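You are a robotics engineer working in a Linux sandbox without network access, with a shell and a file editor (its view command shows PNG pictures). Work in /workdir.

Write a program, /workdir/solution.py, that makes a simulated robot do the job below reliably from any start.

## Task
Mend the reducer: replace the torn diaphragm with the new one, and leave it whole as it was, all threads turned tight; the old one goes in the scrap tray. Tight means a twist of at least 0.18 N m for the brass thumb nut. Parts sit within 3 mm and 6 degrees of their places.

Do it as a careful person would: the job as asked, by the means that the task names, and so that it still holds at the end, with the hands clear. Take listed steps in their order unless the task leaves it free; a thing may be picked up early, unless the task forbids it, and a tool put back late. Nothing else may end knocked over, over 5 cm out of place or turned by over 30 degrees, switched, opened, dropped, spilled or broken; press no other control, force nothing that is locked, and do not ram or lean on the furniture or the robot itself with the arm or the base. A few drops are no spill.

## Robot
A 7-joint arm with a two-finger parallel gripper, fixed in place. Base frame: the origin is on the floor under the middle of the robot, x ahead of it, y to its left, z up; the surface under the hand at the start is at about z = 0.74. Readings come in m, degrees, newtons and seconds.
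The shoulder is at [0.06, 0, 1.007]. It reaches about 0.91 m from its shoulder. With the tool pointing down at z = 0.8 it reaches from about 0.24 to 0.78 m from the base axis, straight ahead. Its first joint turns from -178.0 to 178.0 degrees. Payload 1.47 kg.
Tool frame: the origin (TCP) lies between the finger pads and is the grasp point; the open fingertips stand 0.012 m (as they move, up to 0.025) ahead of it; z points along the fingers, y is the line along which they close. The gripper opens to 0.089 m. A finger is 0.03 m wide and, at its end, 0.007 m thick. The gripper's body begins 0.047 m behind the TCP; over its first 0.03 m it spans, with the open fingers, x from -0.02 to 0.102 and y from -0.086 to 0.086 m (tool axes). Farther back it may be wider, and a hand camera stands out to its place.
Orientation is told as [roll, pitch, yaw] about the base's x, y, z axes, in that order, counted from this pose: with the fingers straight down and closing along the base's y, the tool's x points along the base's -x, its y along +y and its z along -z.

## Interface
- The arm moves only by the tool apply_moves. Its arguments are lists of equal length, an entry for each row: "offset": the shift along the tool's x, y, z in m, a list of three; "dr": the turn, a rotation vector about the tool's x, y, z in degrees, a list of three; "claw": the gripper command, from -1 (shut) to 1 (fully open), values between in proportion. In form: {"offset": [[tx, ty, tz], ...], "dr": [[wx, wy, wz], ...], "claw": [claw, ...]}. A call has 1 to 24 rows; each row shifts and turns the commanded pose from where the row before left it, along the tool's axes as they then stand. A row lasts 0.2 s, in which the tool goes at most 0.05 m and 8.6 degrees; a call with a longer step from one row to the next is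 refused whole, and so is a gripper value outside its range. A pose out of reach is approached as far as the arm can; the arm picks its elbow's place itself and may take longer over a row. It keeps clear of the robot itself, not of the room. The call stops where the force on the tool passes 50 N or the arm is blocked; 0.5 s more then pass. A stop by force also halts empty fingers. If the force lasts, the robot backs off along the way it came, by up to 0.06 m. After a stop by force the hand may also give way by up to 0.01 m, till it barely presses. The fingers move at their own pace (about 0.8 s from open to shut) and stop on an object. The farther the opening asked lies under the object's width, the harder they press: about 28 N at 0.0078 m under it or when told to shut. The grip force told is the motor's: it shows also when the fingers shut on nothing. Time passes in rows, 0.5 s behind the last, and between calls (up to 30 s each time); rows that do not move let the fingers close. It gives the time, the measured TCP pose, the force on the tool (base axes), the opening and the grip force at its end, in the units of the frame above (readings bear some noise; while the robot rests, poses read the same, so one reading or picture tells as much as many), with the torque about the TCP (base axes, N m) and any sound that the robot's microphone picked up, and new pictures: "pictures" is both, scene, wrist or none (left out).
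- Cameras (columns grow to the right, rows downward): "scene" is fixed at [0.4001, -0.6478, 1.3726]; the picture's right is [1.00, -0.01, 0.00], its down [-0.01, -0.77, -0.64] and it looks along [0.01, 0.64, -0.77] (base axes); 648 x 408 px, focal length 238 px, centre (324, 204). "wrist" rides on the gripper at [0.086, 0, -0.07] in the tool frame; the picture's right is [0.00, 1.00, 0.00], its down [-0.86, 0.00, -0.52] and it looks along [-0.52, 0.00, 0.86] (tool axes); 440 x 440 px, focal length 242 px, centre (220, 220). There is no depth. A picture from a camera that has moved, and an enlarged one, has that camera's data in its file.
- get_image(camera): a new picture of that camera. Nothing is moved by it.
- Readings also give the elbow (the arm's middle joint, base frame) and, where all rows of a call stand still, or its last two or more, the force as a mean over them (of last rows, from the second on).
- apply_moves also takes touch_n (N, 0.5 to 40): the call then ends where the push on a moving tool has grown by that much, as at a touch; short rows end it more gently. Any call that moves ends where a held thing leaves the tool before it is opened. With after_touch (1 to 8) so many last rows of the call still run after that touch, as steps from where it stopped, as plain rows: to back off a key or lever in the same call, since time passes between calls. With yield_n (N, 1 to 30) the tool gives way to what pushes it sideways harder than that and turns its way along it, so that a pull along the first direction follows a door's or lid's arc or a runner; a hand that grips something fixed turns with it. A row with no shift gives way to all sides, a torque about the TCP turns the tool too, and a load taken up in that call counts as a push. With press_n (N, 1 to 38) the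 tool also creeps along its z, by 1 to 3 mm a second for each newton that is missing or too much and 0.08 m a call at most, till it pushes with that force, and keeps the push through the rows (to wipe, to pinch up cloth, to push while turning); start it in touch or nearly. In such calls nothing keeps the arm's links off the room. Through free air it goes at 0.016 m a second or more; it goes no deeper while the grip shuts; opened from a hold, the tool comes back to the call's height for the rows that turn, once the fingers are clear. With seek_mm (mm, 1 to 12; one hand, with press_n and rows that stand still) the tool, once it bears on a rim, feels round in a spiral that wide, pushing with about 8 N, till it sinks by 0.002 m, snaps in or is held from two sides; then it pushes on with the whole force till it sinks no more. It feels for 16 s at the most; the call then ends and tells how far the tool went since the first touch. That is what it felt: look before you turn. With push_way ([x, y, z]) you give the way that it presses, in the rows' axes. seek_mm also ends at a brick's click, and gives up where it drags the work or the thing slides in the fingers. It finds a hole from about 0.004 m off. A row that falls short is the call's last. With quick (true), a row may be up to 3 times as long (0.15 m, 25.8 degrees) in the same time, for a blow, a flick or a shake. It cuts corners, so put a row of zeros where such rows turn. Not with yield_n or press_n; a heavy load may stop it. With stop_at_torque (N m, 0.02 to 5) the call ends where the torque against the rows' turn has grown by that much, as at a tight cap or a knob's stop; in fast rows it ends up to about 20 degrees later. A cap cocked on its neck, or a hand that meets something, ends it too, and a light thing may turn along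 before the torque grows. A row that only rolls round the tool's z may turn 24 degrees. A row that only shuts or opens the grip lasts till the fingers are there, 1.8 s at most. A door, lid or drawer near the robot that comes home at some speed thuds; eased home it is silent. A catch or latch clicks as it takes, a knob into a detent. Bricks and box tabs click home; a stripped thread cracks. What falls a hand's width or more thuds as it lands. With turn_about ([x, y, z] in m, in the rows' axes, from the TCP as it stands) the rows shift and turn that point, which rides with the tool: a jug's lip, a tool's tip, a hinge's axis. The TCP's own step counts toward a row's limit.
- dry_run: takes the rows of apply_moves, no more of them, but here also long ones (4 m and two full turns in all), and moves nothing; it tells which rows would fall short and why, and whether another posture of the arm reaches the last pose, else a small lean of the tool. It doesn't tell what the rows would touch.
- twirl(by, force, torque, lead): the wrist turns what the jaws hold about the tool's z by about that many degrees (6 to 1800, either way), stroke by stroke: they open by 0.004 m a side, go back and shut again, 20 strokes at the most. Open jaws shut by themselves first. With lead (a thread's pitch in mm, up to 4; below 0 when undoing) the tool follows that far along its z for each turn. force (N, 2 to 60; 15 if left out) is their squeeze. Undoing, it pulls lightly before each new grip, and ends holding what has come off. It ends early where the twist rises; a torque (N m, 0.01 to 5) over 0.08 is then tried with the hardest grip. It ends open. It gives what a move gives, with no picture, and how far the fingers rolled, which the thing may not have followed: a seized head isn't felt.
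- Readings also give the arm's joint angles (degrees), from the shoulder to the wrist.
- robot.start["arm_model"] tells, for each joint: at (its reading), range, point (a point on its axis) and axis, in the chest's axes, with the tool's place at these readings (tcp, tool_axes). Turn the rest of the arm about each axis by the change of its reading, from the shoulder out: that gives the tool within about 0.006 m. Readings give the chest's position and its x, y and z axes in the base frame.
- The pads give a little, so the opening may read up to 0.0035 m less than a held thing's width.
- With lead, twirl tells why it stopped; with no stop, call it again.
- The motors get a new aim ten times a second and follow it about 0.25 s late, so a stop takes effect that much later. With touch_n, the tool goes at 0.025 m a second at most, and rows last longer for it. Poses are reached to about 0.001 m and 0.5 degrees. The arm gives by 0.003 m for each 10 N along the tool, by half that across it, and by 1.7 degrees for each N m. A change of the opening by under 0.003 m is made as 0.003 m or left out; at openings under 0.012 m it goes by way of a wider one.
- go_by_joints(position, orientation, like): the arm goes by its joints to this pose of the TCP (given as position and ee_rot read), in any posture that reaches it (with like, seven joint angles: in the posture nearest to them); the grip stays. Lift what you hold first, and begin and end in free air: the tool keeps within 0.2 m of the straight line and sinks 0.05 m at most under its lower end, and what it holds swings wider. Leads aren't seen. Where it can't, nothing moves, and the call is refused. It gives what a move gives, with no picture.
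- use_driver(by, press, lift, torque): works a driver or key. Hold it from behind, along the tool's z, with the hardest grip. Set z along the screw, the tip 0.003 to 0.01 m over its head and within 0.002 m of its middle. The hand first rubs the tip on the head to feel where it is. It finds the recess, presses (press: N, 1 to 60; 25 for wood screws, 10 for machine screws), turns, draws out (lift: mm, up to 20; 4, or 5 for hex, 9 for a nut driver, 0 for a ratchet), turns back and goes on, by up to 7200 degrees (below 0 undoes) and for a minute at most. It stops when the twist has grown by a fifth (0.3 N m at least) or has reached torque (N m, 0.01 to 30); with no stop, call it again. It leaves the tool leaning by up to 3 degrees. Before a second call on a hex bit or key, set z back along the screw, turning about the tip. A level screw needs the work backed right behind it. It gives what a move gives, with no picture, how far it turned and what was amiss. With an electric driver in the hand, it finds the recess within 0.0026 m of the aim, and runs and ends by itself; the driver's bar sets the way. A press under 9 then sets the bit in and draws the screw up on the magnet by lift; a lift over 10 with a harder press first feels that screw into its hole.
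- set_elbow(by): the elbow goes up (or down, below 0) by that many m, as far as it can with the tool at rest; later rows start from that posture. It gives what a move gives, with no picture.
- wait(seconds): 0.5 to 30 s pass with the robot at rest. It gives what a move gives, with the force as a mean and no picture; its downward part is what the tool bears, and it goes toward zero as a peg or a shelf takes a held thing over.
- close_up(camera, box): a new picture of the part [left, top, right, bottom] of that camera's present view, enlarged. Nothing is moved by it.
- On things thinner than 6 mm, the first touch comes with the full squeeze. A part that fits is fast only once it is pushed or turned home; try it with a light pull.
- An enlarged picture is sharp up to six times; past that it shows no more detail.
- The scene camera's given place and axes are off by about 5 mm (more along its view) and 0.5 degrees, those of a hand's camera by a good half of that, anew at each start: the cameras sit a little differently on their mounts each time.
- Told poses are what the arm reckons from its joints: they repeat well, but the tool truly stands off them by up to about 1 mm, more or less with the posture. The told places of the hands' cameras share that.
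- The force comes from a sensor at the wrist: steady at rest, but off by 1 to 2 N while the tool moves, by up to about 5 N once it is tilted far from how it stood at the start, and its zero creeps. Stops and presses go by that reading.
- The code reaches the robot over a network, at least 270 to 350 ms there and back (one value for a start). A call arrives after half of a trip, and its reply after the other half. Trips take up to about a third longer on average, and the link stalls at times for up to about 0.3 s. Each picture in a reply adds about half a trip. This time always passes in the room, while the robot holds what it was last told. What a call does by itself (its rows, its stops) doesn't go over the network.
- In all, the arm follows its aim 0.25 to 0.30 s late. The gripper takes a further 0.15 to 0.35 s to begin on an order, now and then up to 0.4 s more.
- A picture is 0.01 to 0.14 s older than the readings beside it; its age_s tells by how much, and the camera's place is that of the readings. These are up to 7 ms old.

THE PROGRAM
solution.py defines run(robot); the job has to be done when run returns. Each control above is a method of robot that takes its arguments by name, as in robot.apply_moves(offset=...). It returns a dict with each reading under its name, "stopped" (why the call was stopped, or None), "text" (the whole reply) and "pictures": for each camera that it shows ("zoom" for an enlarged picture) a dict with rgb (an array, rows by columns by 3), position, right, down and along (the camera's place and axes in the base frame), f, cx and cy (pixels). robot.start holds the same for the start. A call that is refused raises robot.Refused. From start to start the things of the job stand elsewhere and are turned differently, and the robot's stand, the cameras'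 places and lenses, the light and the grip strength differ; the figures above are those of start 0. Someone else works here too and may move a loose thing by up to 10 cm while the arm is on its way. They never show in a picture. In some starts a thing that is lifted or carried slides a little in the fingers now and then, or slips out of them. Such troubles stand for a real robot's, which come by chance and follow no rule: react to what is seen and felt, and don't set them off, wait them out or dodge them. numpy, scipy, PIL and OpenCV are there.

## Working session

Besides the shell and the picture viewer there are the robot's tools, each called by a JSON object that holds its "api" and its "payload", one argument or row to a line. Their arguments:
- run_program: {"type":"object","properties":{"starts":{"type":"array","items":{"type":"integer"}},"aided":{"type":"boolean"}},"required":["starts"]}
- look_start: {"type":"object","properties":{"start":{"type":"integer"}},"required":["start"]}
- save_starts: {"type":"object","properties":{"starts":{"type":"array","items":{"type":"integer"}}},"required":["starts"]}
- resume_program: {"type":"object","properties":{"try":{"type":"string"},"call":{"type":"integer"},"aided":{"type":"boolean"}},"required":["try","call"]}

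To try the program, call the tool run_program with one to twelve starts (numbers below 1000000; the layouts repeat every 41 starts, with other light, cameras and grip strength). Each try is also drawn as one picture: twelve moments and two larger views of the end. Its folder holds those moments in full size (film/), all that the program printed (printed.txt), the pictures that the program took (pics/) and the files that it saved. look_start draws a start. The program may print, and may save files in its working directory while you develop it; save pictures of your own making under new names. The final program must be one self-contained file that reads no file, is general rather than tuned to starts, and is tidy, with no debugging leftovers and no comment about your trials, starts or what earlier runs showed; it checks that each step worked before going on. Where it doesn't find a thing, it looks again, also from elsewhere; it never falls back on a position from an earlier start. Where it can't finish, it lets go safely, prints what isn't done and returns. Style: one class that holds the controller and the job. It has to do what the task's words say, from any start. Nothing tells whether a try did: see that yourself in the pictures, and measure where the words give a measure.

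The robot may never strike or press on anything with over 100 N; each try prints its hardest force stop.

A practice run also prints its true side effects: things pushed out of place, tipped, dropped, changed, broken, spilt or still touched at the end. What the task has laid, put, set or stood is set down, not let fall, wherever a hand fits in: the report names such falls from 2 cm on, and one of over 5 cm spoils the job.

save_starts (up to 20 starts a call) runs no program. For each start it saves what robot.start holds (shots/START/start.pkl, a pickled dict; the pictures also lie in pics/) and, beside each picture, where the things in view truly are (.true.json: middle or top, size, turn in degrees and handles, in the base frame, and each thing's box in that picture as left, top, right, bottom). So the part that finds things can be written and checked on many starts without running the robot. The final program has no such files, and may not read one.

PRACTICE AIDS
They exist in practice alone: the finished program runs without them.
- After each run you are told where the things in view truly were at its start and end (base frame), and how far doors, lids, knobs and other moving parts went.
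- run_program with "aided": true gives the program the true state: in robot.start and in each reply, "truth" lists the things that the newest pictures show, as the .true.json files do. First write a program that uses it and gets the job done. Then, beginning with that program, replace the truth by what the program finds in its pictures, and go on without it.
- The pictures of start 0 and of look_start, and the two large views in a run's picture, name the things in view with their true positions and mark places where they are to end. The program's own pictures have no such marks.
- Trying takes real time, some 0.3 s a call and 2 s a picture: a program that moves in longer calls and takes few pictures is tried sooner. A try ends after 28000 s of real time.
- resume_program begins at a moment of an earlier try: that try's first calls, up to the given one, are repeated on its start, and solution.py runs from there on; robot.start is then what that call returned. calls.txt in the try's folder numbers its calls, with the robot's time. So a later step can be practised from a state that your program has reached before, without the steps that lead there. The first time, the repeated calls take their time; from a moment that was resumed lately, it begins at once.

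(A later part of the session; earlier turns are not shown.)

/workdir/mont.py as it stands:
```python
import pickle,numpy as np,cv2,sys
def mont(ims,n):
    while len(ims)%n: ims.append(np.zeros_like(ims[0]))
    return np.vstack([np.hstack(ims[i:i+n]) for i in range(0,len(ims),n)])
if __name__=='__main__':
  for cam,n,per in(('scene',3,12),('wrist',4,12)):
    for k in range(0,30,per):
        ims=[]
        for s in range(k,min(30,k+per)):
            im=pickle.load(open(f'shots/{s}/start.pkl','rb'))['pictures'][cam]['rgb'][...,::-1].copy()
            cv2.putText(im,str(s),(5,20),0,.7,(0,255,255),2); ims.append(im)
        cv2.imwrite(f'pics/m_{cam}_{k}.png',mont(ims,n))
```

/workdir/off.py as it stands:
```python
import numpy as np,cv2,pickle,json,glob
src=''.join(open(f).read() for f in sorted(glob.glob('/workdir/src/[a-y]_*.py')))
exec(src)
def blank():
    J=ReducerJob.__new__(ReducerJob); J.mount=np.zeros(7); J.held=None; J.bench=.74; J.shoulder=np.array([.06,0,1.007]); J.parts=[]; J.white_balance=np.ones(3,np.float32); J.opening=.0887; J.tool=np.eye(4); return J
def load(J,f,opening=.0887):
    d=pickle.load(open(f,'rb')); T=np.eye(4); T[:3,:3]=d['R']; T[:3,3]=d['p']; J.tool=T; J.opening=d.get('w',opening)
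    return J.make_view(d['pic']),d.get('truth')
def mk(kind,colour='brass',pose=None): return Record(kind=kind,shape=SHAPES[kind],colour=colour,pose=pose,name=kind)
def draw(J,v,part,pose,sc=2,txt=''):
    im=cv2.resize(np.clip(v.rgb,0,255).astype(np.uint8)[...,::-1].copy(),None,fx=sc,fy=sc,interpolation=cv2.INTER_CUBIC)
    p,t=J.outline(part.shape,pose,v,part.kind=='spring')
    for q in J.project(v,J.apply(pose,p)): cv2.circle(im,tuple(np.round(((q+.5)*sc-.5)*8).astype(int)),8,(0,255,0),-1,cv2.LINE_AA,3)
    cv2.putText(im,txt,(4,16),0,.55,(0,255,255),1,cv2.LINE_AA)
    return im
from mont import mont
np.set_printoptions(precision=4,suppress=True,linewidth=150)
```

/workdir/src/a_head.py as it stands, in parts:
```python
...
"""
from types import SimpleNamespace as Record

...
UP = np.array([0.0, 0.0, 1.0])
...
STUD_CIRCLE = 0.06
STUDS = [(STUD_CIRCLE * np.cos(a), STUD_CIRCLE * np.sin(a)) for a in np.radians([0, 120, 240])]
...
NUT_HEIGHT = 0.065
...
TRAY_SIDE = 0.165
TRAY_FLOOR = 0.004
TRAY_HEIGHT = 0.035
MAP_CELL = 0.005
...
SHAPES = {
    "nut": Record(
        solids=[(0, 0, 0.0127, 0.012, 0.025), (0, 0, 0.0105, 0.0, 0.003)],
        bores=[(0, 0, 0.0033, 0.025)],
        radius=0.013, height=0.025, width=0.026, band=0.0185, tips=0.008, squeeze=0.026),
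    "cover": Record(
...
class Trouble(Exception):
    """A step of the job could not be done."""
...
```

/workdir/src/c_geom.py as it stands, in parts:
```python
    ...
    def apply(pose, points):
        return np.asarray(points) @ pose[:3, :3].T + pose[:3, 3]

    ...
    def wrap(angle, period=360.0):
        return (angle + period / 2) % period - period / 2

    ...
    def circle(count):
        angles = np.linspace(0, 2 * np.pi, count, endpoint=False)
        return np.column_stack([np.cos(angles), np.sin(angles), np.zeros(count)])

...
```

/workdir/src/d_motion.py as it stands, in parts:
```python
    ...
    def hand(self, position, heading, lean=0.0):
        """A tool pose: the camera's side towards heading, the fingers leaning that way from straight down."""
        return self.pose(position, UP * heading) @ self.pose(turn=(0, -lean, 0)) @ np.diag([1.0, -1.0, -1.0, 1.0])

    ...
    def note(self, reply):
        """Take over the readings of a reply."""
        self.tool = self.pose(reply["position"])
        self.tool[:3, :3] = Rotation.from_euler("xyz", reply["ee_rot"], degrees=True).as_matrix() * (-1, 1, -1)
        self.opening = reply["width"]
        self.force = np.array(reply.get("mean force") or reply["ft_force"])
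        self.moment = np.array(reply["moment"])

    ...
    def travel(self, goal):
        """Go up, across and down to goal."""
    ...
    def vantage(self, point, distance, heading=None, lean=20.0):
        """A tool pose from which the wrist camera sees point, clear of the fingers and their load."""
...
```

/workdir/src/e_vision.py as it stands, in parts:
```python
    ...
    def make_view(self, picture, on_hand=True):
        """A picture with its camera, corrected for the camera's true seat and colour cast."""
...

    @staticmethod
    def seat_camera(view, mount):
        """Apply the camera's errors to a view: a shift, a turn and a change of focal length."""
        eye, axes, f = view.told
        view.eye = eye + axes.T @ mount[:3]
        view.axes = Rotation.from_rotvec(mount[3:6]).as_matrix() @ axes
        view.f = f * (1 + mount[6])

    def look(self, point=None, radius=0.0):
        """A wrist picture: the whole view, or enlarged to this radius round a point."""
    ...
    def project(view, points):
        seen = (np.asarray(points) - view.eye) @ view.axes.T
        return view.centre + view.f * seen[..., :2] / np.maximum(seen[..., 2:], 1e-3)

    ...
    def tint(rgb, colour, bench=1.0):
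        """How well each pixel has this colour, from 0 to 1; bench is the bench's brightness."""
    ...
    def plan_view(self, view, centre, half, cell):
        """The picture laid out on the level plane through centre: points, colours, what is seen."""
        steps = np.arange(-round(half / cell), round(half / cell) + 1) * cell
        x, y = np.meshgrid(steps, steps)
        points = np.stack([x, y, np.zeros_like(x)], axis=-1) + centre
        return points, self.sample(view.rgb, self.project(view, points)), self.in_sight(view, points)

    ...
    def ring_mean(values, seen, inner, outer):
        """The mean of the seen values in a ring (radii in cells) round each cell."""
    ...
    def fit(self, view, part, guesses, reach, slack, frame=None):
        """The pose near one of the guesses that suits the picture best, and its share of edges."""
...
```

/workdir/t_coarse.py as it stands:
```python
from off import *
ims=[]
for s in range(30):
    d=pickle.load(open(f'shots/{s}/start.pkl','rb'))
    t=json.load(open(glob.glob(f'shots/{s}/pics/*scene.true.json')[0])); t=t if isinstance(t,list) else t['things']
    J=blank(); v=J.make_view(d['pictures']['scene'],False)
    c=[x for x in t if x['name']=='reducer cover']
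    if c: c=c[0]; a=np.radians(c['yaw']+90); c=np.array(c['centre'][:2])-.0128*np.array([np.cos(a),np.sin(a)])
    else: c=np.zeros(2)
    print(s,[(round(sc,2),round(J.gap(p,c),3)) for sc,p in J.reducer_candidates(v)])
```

```bash
cd /workdir && cat > src/g_find.py <<'E'

    # ---------------------------------------------------------------- the workplace

    def reducer_candidates(self, view):
        """Places within reach that look like the reducer's blue plate, best if the tray is near."""
        points, colours, seen = self.plan_view(view, np.append(self.shoulder[:2], self.bench), 0.95, MAP_CELL)
        distance = np.linalg.norm(points[..., :2] - self.shoulder[:2], axis=-1)
        within = (distance > 0.35) & (distance < 0.8)
        if not np.any(seen & within):
            return []
        usual = np.median(colours[seen & within], axis=0)
        plate, beside, tray = (
            self.ring_mean(self.tint(colours * usual.mean() / usual, colour), seen, inner / MAP_CELL, outer / MAP_CELL)
            for colour, inner, outer in (("blue", 0.045, 0.09), ("blue", 0.115, 0.16), ("brass", 0.12, 0.3)))
        score = (np.minimum(plate, 1.2 - plate) - 2 * beside) * np.clip(tray / 0.05, 0.3, 1) * within
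        return self.peaks(score, points, 0.04, 0.15, 2)

    def face(self, bearing):
        """Take the working posture: elbow up, hand down, its camera on the far side."""
        position = self.apply(self.pose(self.shoulder, UP * bearing), (0.42, 0, 0.07))
        self.note(self.robot.go_by_joints(
            position=position.tolist(), orientation=[0, 0, self.wrap(bearing + 180)],
            like=[bearing, 0, 0, 100, 0, 80, 0]))

    def reducer_places(self):
        """Where to look for the reducer: by the scene camera, then by sweeping the bench."""
        ahead = self.outward(self.tool[:3, 3])
        for _, point in self.reducer_candidates(self.make_view(self.robot.start["pictures"]["scene"], False)):
            if abs(self.wrap(self.outward(point) - ahead)) < 110:
                yield point
        for bearing in ahead + np.array([0, 35, 70, -35, -70]):
            self.face(bearing)
            self.travel(self.vantage(self.apply(self.pose(UP * self.bench, UP * bearing), (0.65, 0, 0)), 0.4))
            yield from (point for _, point in self.reducer_candidates(self.look()))

    def find_reducer(self):
        for point in self.reducer_places():
            self.face(self.outward(point))
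            self.travel(self.vantage(point, 0.36))
            self.white_balance[:] = 1
            view = self.look()
            _, colours, seen = self.plan_view(view, point, 0.25, MAP_CELL)
            usual = np.median(colours[seen], axis=0)
            self.white_balance = usual.mean() / usual
            self.base = self.nut_triangle(self.look(point + UP * 0.07, 0.13), point)
            if self.base is not None and self.calibrate():
                return
        raise Trouble("the reducer was not found")

    def nut_triangle(self, view, near):
        """The reducer's pose from the heads of its three nuts, or None."""
        cell, nut = 0.001, SHAPES["nut"]
        points, colours, seen = self.plan_view(view, near + UP * (NUT_HEIGHT + nut.height), 0.13, cell)
        heads = [point for _, point in self.peaks(self.spot_score(colours, seen, "brass", nut.radius / cell),
                                                  points, 0.3, 0.02, 6)]
        for three in combinations(heads, 3):
            centre = np.mean(three, axis=0)
            if all(abs(self.gap(head, centre) - STUD_CIRCLE) < 0.005 for head in three):
                yaw = np.angle(sum(complex(*(head - centre)[:2]) ** 3 for head in three), deg=True) / 3
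                outward = self.outward(centre)
                return self.pose(np.append(centre[:2], self.bench), UP * (outward + self.wrap(yaw - outward, 120)))
        return None

    def calibrate(self):
        """Find the reducer's exact pose and the camera's errors from views of the nuts from all round."""
        head = Record(**{**vars(SHAPES["nut"]), "solids": SHAPES["nut"].solids[:1]})
        tops = np.array([(x, y, NUT_HEIGHT + head.height) for x, y in STUDS])
        middle, sightings = self.apply(self.base, tops.mean(axis=0)), []
        for turn, lean, distance in ((0, 25, 0.28), (0, 30, 0.17), (55, 8, 0.2), (120, 0, 0.19), (0, 0, 0.16),
                                     (-120, 0, 0.19), (-55, 8, 0.2)):
            self.travel(self.vantage(middle, distance, self.outward(middle) + turn, lean))
            view = self.look(middle, 0.09)
            for top in tops:
                nut = Record(kind="nut", shape=head, pose=self.base @ self.pose(top - UP * head.height))
                pose, share = self.fit(view, nut, [nut.pose], 0.012, (0.003, 0.003, 0.002, 0.01, 0.01, 0.01))
                if share > 0.2:
                    sightings.append((view, top, self.project(view, self.apply(pose, UP * head.height))))
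        spread = np.array([0.004, 0.004, 0.006, 0.006, 0.006, 0.006, 0.02, 0.02, 0.02, 0.002, 5.0])

        def placed(values):
            return self.pose(values[7:10]) @ self.base @ self.pose(turn=UP * values[10])

        def misses(values):
            result = []
            for view, top, pixel in sightings:
                self.seat_camera(view, values[:7])
                point = self.apply(placed(values), top)
                result.extend((self.project(view, point) - pixel) * np.linalg.norm(point - view.eye) / view.f)
            return np.append(np.divide(result, 0.0003), values / spread)

        if len(sightings) < 12:
            return False
        solution = least_squares(misses, np.zeros(11), x_scale=spread, loss="soft_l1", f_scale=1.5)
        if np.median(abs(solution.fun)) > 2:
            return False
        self.mount, self.base = solution.x[:7], placed(solution.x)
        self.bench = self.base[2, 3]
        return True

    def map_bench(self, view):
        """Record which of the bench that this view shows is bare."""
        self.ground, colours, seen = self.plan_view(view, self.base[:3, 3], 0.45, MAP_CELL)
        if self.bare is None:
            self.bare = np.zeros_like(seen)
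        seen = cv2.erode(np.uint8(seen), np.ones((5, 5))) > 0
        level = np.log(colours + 10)
        contrast = cv2.morphologyEx(level, cv2.MORPH_GRADIENT, np.ones((3, 3))).max(axis=-1)
        self.bare[seen] = ((np.ptp(level, axis=-1) < 0.14) & (contrast < 0.2))[seen]

    def survey_bench(self):
        outward = self.pose(self.base[:3, 3], UP * self.outward(self.base[:3, 3]))
        for ahead in (0.06, -0.16):
            self.travel(self.vantage(self.apply(outward, (ahead, 0, 0)), 0.38))
            view = self.look()
            self.map_bench(view)
            self.tray = self.tray_in(view) if self.tray is None else self.tray

    def free_place(self, part):
        """A bare place for a part between the robot and the reducer, with room for the hand."""
        room = cv2.distanceTransform(np.uint8(self.bare), cv2.DIST_L2, 5) * MAP_CELL

        def distance(point):
            return np.linalg.norm(self.ground[..., :2] - point[:2], axis=-1)

        for other in self.parts:
            if other is not part and other.pose is not None:
                room = np.minimum(room, distance(other.pose[:3, 3]) - other.shape.radius)
        from_reducer, from_robot = distance(self.base[:3, 3]), distance(self.shoulder)
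        allowed = (room > max(0.05, part.shape.radius + 0.015)) & (from_reducer > 0.2)
        allowed &= (from_robot > 0.35) & (from_robot < 0.62) & (from_reducer < 0.31)
        if not allowed.any():
            raise Trouble(f"there is no room to put the {part.name} down")
        return self.ground[allowed][np.argmin((from_reducer + 0.2 * from_robot)[allowed])]

    def tray_in(self, view):
        """The pose of the scrap tray's floor if the view shows its whole rim, else None."""
        cell = 0.002
        points, colours, seen = self.plan_view(view, self.base[:3, 3] + UP * TRAY_HEIGHT, 0.5, cell)
        yellow = np.uint8((self.tint(colours, "brass") > 0.5) & seen)
        yellow = cv2.morphologyEx(yellow, cv2.MORPH_OPEN, np.ones((3, 3)))
        for contour in cv2.findContours(yellow, cv2.RETR_EXTERNAL, cv2.CHAIN_APPROX_SIMPLE)[0]:
            middle, sides, yaw = cv2.minAreaRect(contour)
            if all(abs(side * cell - TRAY_SIDE) < 0.02 for side in sides):
                position = points[0, 0] + np.append(np.multiply(middle, cell), TRAY_FLOOR - TRAY_HEIGHT)
                return self.pose(position, UP * yaw)
        return None

    def search_points(self, last_pose):
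        """Where to aim the camera in search of a thing: its last place first, then all round the reducer."""
        outward = self.pose(self.base[:3, 3], UP * self.outward(self.base[:3, 3]))
        points = list(self.apply(outward, [(x, y, 0) for x in (0.05, -0.2) for y in (0.2, 0, -0.2)]))
        if last_pose is None:
            return points
        last = np.append(last_pose[:2, 3], self.bench)
        return [last] + sorted(points, key=lambda point: self.gap(point, last))

    def find_tray(self):
        for point in self.search_points(self.tray):
            for _ in range(3):
                self.travel(self.vantage(point, 0.36))
                tray = self.tray_in(self.look())
                if tray is None:
                    break
                self.tray = tray
                if self.gap(tray[:3, 3], point) < 0.03:
                    return
                point = tray[:3, 3]
        raise Trouble("the scrap tray was not found")
E
python3 - <<'E'
p='/workdir/src/e_vision.py'; s=open(p).read()
s=s.replace('''    @staticmethod
    def peaks(''','''    def spot_score(self, colours, seen, colour, radius):
        """How much each cell looks like the middle of a lone patch of this colour and radius (in cells)."""
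        patch = self.tint(colours, colour, np.median(colours[seen]) if seen.any() else 1.0)
        return self.ring_mean(patch, seen, 0.4 * radius, radius) - self.ring_mean(patch, seen, 1.6 * radius, 2 * radius)

    @staticmethod
    def peaks(''')
open(p,'w').write(s)
p='/workdir/src/a_head.py'; s=open(p).read()
s=s.replace("from types import","from itertools import combinations\nfrom types import")
open(p,'w').write(s)
E
python3 t_coarse.py | tr '\n' ' '
cat > t_map.py <<'E'
from off import *
ims=[]
for s in (0,8,15,5,27,3):
    J=blank(); J.bare=None; v,tr=load(J,f'runs/011_start{s}/v1.pkl')
    nuts=[t['centre'] for t in tr if 'thumb' in t['name']]; c=np.append(np.mean(nuts,0)[:2],.74)
    P,C,S=J.plan_view(v,c,.25,.005); bc=np.median(C[S],0); J.white_balance=bc.mean()/bc
    v,tr=load(J,f'runs/011_start{s}/v1.pkl')
    J.base=J.nut_triangle(v,c+[.02,.01,0]); t=J.tray_in(v)
    print(s,J.base[:3,3]-c,None if t is None else t[:3,3],[x['centre'] for x in tr if 'scrap' in x['name']])
    J.map_bench(v); ims.append(cv2.resize(J.plan_view(v,J.base[:3,3],.45,.005)[1][...,::-1].clip(0,255).astype(np.uint8),None,fx=1.5,fy=1.5))
    v,tr=load(J,f'runs/011_start{s}/v0.pkl'); J.map_bench(v)
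    im=np.dstack([J.bare*200]*3).astype(np.uint8)
    for k in ['nut']*3+['cover','spring','seat']:
        p=mk(k); p.pose=J.pose(J.free_place(p)); J.parts.append(p)
        cv2.circle(im,tuple(((p.pose[:2,3]-J.ground[0,0,:2])/.005).astype(int)),int(p.shape.radius/.005),(0,0,255),-1)
    ims.append(cv2.resize(im,None,fx=1.5,fy=1.5))
cv2.imwrite('pics/a.png',mont(ims,6))
E
python3 t_map.py
```

```text
0 [(0.47, 0.016)] 1 [(0.36, 0.025)] 2 [(0.31, 0.018)] 3 [(0.34, 0.018)] 4 [(0.24, 0.01), (0.07, 0.748)] 5 [(0.32, 0.01), (0.1, 0.864)] 6 [(0.44, 0.011), (0.04, 0.738)] 7 [(0.34, 0.011), (0.11, 0.871)] 8 [(0.42, 0.007)] 9 [(0.24, 0.016), (0.22, 0.868)] 10 [(0.25, 0.02), (0.08, 0.807)] 11 [(0.46, 0.014)] 12 [(0.35, 0.029)] 13 [(0.4, 0.009)] 14 [(0.37, 0.027)] 15 [(0.42, 0.007), (0.12, 0.843)] 16 [(0.53, 0.004), (0.04, 0.552)] 17 [(0.42, 0.009), (0.04, 0.552)] 18 [(0.27, 0.011), (0.13, 0.84)] 19 [(0.47, 0.015), (0.11, 0.849)] 20 [(0.35, 0.014), (0.08, 0.705)] 21 [(0.32, 0.011), (0.05, 0.738)] 22 [(0.15, 0.014), (0.13, 0.827)] 23 [(0.31, 0.015), (0.07, 0.828)] 24 [(0.5, 0.027)] 25 [(0.36, 0.02)] 26 [(0.52, 0.004), (0.04, 0.552)] 27 [(0.37, 0.011), (0.1, 0.832)] 28 [(0.37, 0.014)] 29 [(0.39, 0.011), (0.08, 0.161)] Traceback (most recent call last):
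  File "/workdir/t_map.py", line 9, in <module>
    print(s,J.base[:3,3]-c,None if t is None else t[:3,3],[x['centre'] for x in tr if 'scrap' in x['name']])
                                                           ~^^^^^^^^^^
KeyError: 'centre'
```

View /workdir/pics/a.png

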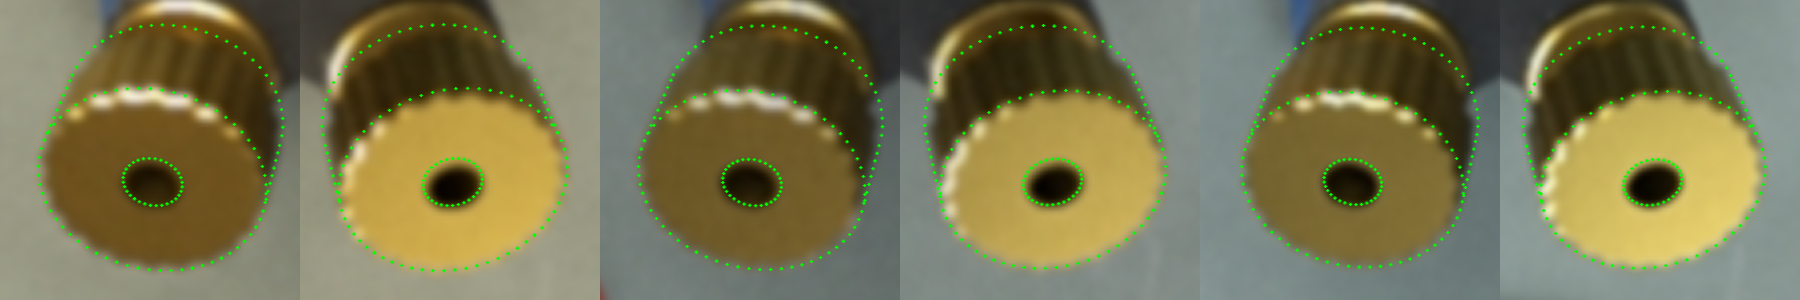

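```bash
cd /workdir && sed -i "s/\[x\['centre'\] for x in tr if 'scrap'/[x for x in tr if 'scrap'/" t_map.py && python3 t_map.py | cut -c1-330
```

```text
0 [ 0.001  -0.0027  0.    ] [ 0.4601 -0.6083  0.744 ] [{'name': 'scrap', 'top': [0.456, -0.61, 0.744], 'size': [0.164, 0.154], 'yaw': -144.0}, {'name': 'scrap tray', 'centre': [0.456, -0.61, 0.757], 'size': [0.17, 0.16, 0.035], 'yaw': -144.0, 'tilt': 0, 'foot_top_z': [0.74, 0.775]}]
8 [-0.001   0.0007  0.    ] [ 0.0029 -0.703   0.744 ] [{'name': 'scrap', 'top': [0.0, -0.705, 0.744], 'size': [0.164, 0.154], 'yaw': 170.0}, {'name': 'scrap tray', 'centre': [0.0, -0.705, 0.757], 'size': [0.17, 0.16, 0.035], 'yaw': 170.0, 'tilt': 0, 'foot_top_z': [0.74, 0.775]}]
15 [-0.0023 -0.0013  0.    ] [0.5752 0.3714 0.744 ] [{'name': 'scrap', 'top': [0.583, 0.367, 0.744], 'size': [0.164, 0.154], 'yaw': -46.0}, {'name': 'scrap tray', 'centre': [0.583, 0.367, 0.757], 'size': [0.17, 0.16, 0.035], 'yaw': -46.0, 'tilt': 0, 'foot_top_z': [0.74, 0.775]}]Traceback (most recent call last):
  File "/workdir/t_map.py", line 14, in <module>
    p=mk(k); p.pose=J.pose(J.free_place(p)); J.parts.append(p)
                           ~~~~~~~~~~~~^^^
  File "<string>", line 669, in free_place
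off.Trouble: there is no room to put the cover down
```

View /workdir/pics/a.png

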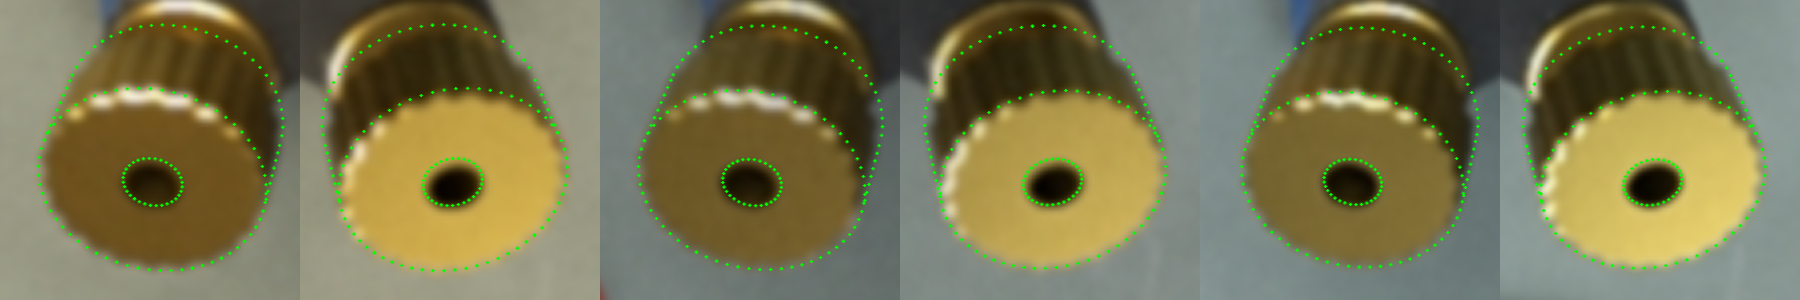

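```bash
cd /workdir && python3 - <<'E'
s=open('t_map.py').read()
s=s.replace("['nut']*3+['cover','spring','seat']","['cover']+['nut']*3+['spring','seat']").replace("        p=mk(k); p.pose=J.pose(J.free_place(p)); J.parts.append(p)","        p=mk(k)\n        try: p.pose=J.pose(J.free_place(p)); J.parts.append(p)\n        except Trouble as e: print(e); continue").replace(",[x for x in tr if 'scrap' in x['name']]",",[x['top'] for x in tr if 'scrap'==x['name']]")
open('t_map.py','w').write(s)
E
python3 t_map.py
```

```text
0 [ 0.001  -0.0027  0.    ] [ 0.4601 -0.6083  0.744 ] [[0.456, -0.61, 0.744]]
8 [-0.001   0.0007  0.    ] [ 0.0029 -0.703   0.744 ] [[0.0, -0.705, 0.744]]
15 [-0.0023 -0.0013  0.    ] [0.5752 0.3714 0.744 ] [[0.583, 0.367, 0.744]]
there is no room to put the spring down
there is no room to put the seat down
5 [-0.003 -0.001  0.   ] [ 0.6692 -0.0418  0.744 ] [[0.673, -0.049, 0.744]]
27 [-0.001   0.0013  0.    ] [ 0.7492 -0.0026  0.744 ] [[0.755, -0.013, 0.744]]
3 [-0.0023 -0.0027  0.    ] [ 0.8047 -0.2113  0.744 ] [[0.811, -0.219, 0.744]]
```

View /workdir/pics/a.png

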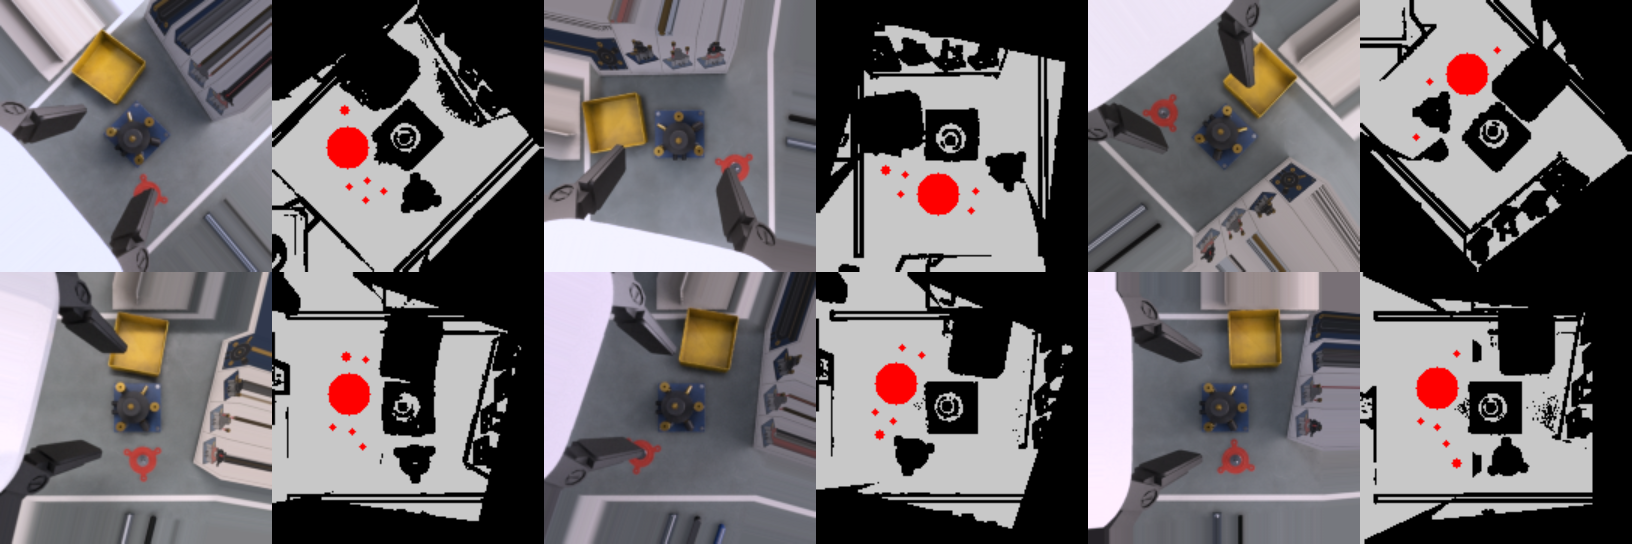

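```bash
cd /workdir && python3 - <<'E'
p='src/g_find.py'; s=open(p).read()
s=s.replace('''        self.bare[seen] = ((np.ptp(level, axis=-1) < 0.14) & (contrast < 0.2))[seen]
''','''        smooth = cv2.GaussianBlur(level, (0, 0), 0.8)
        green, yellow = smooth @ (-0.5, 1, -0.5), smooth @ (1, 0, -1)
        self.bare[seen] = ((abs(green) < 0.04) & (abs(yellow) < 0.3) & (contrast < 0.25))[seen]
''')
a=s.index('        for other in self.parts:\n            if other is not part and other.pose'); b=s.index('    def tray_in')
s=s[:a]+'''        for other in self.parts:
            for pose in (other.pose, other.place):
                if other is not part and pose is not None:
                    room = np.minimum(room, distance(pose[:3, 3]) - other.shape.radius)
        room -= part.shape.radius
        wanted = 0.02 if part.shape.radius > 0.05 else 0.04
        from_reducer, from_robot = distance(self.base[:3, 3]), distance(self.shoulder)
        allowed = (room > 0.55 * wanted) & (from_robot > 0.32) & (from_robot < 0.62)
        allowed &= (from_reducer > 0.2) & (from_reducer < 0.36)
        if not allowed.any():
            raise Trouble(f"there is no room to put the {part.name} down")
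        cost = from_reducer + 0.2 * from_robot + 5 * np.maximum(wanted - room, 0)
        return self.pose(self.ground[allowed][cost[allowed].argmin()])

'''+s[b:]
open(p,'w').write(s)
s=open('t_map.py').read().replace("p.pose=J.pose(J.free_place(p));","p.pose=p.place=J.free_place(p);")
open('t_map.py','w').write(s)
E
python3 t_map.py >/dev/null
```

```text
(no output)
```

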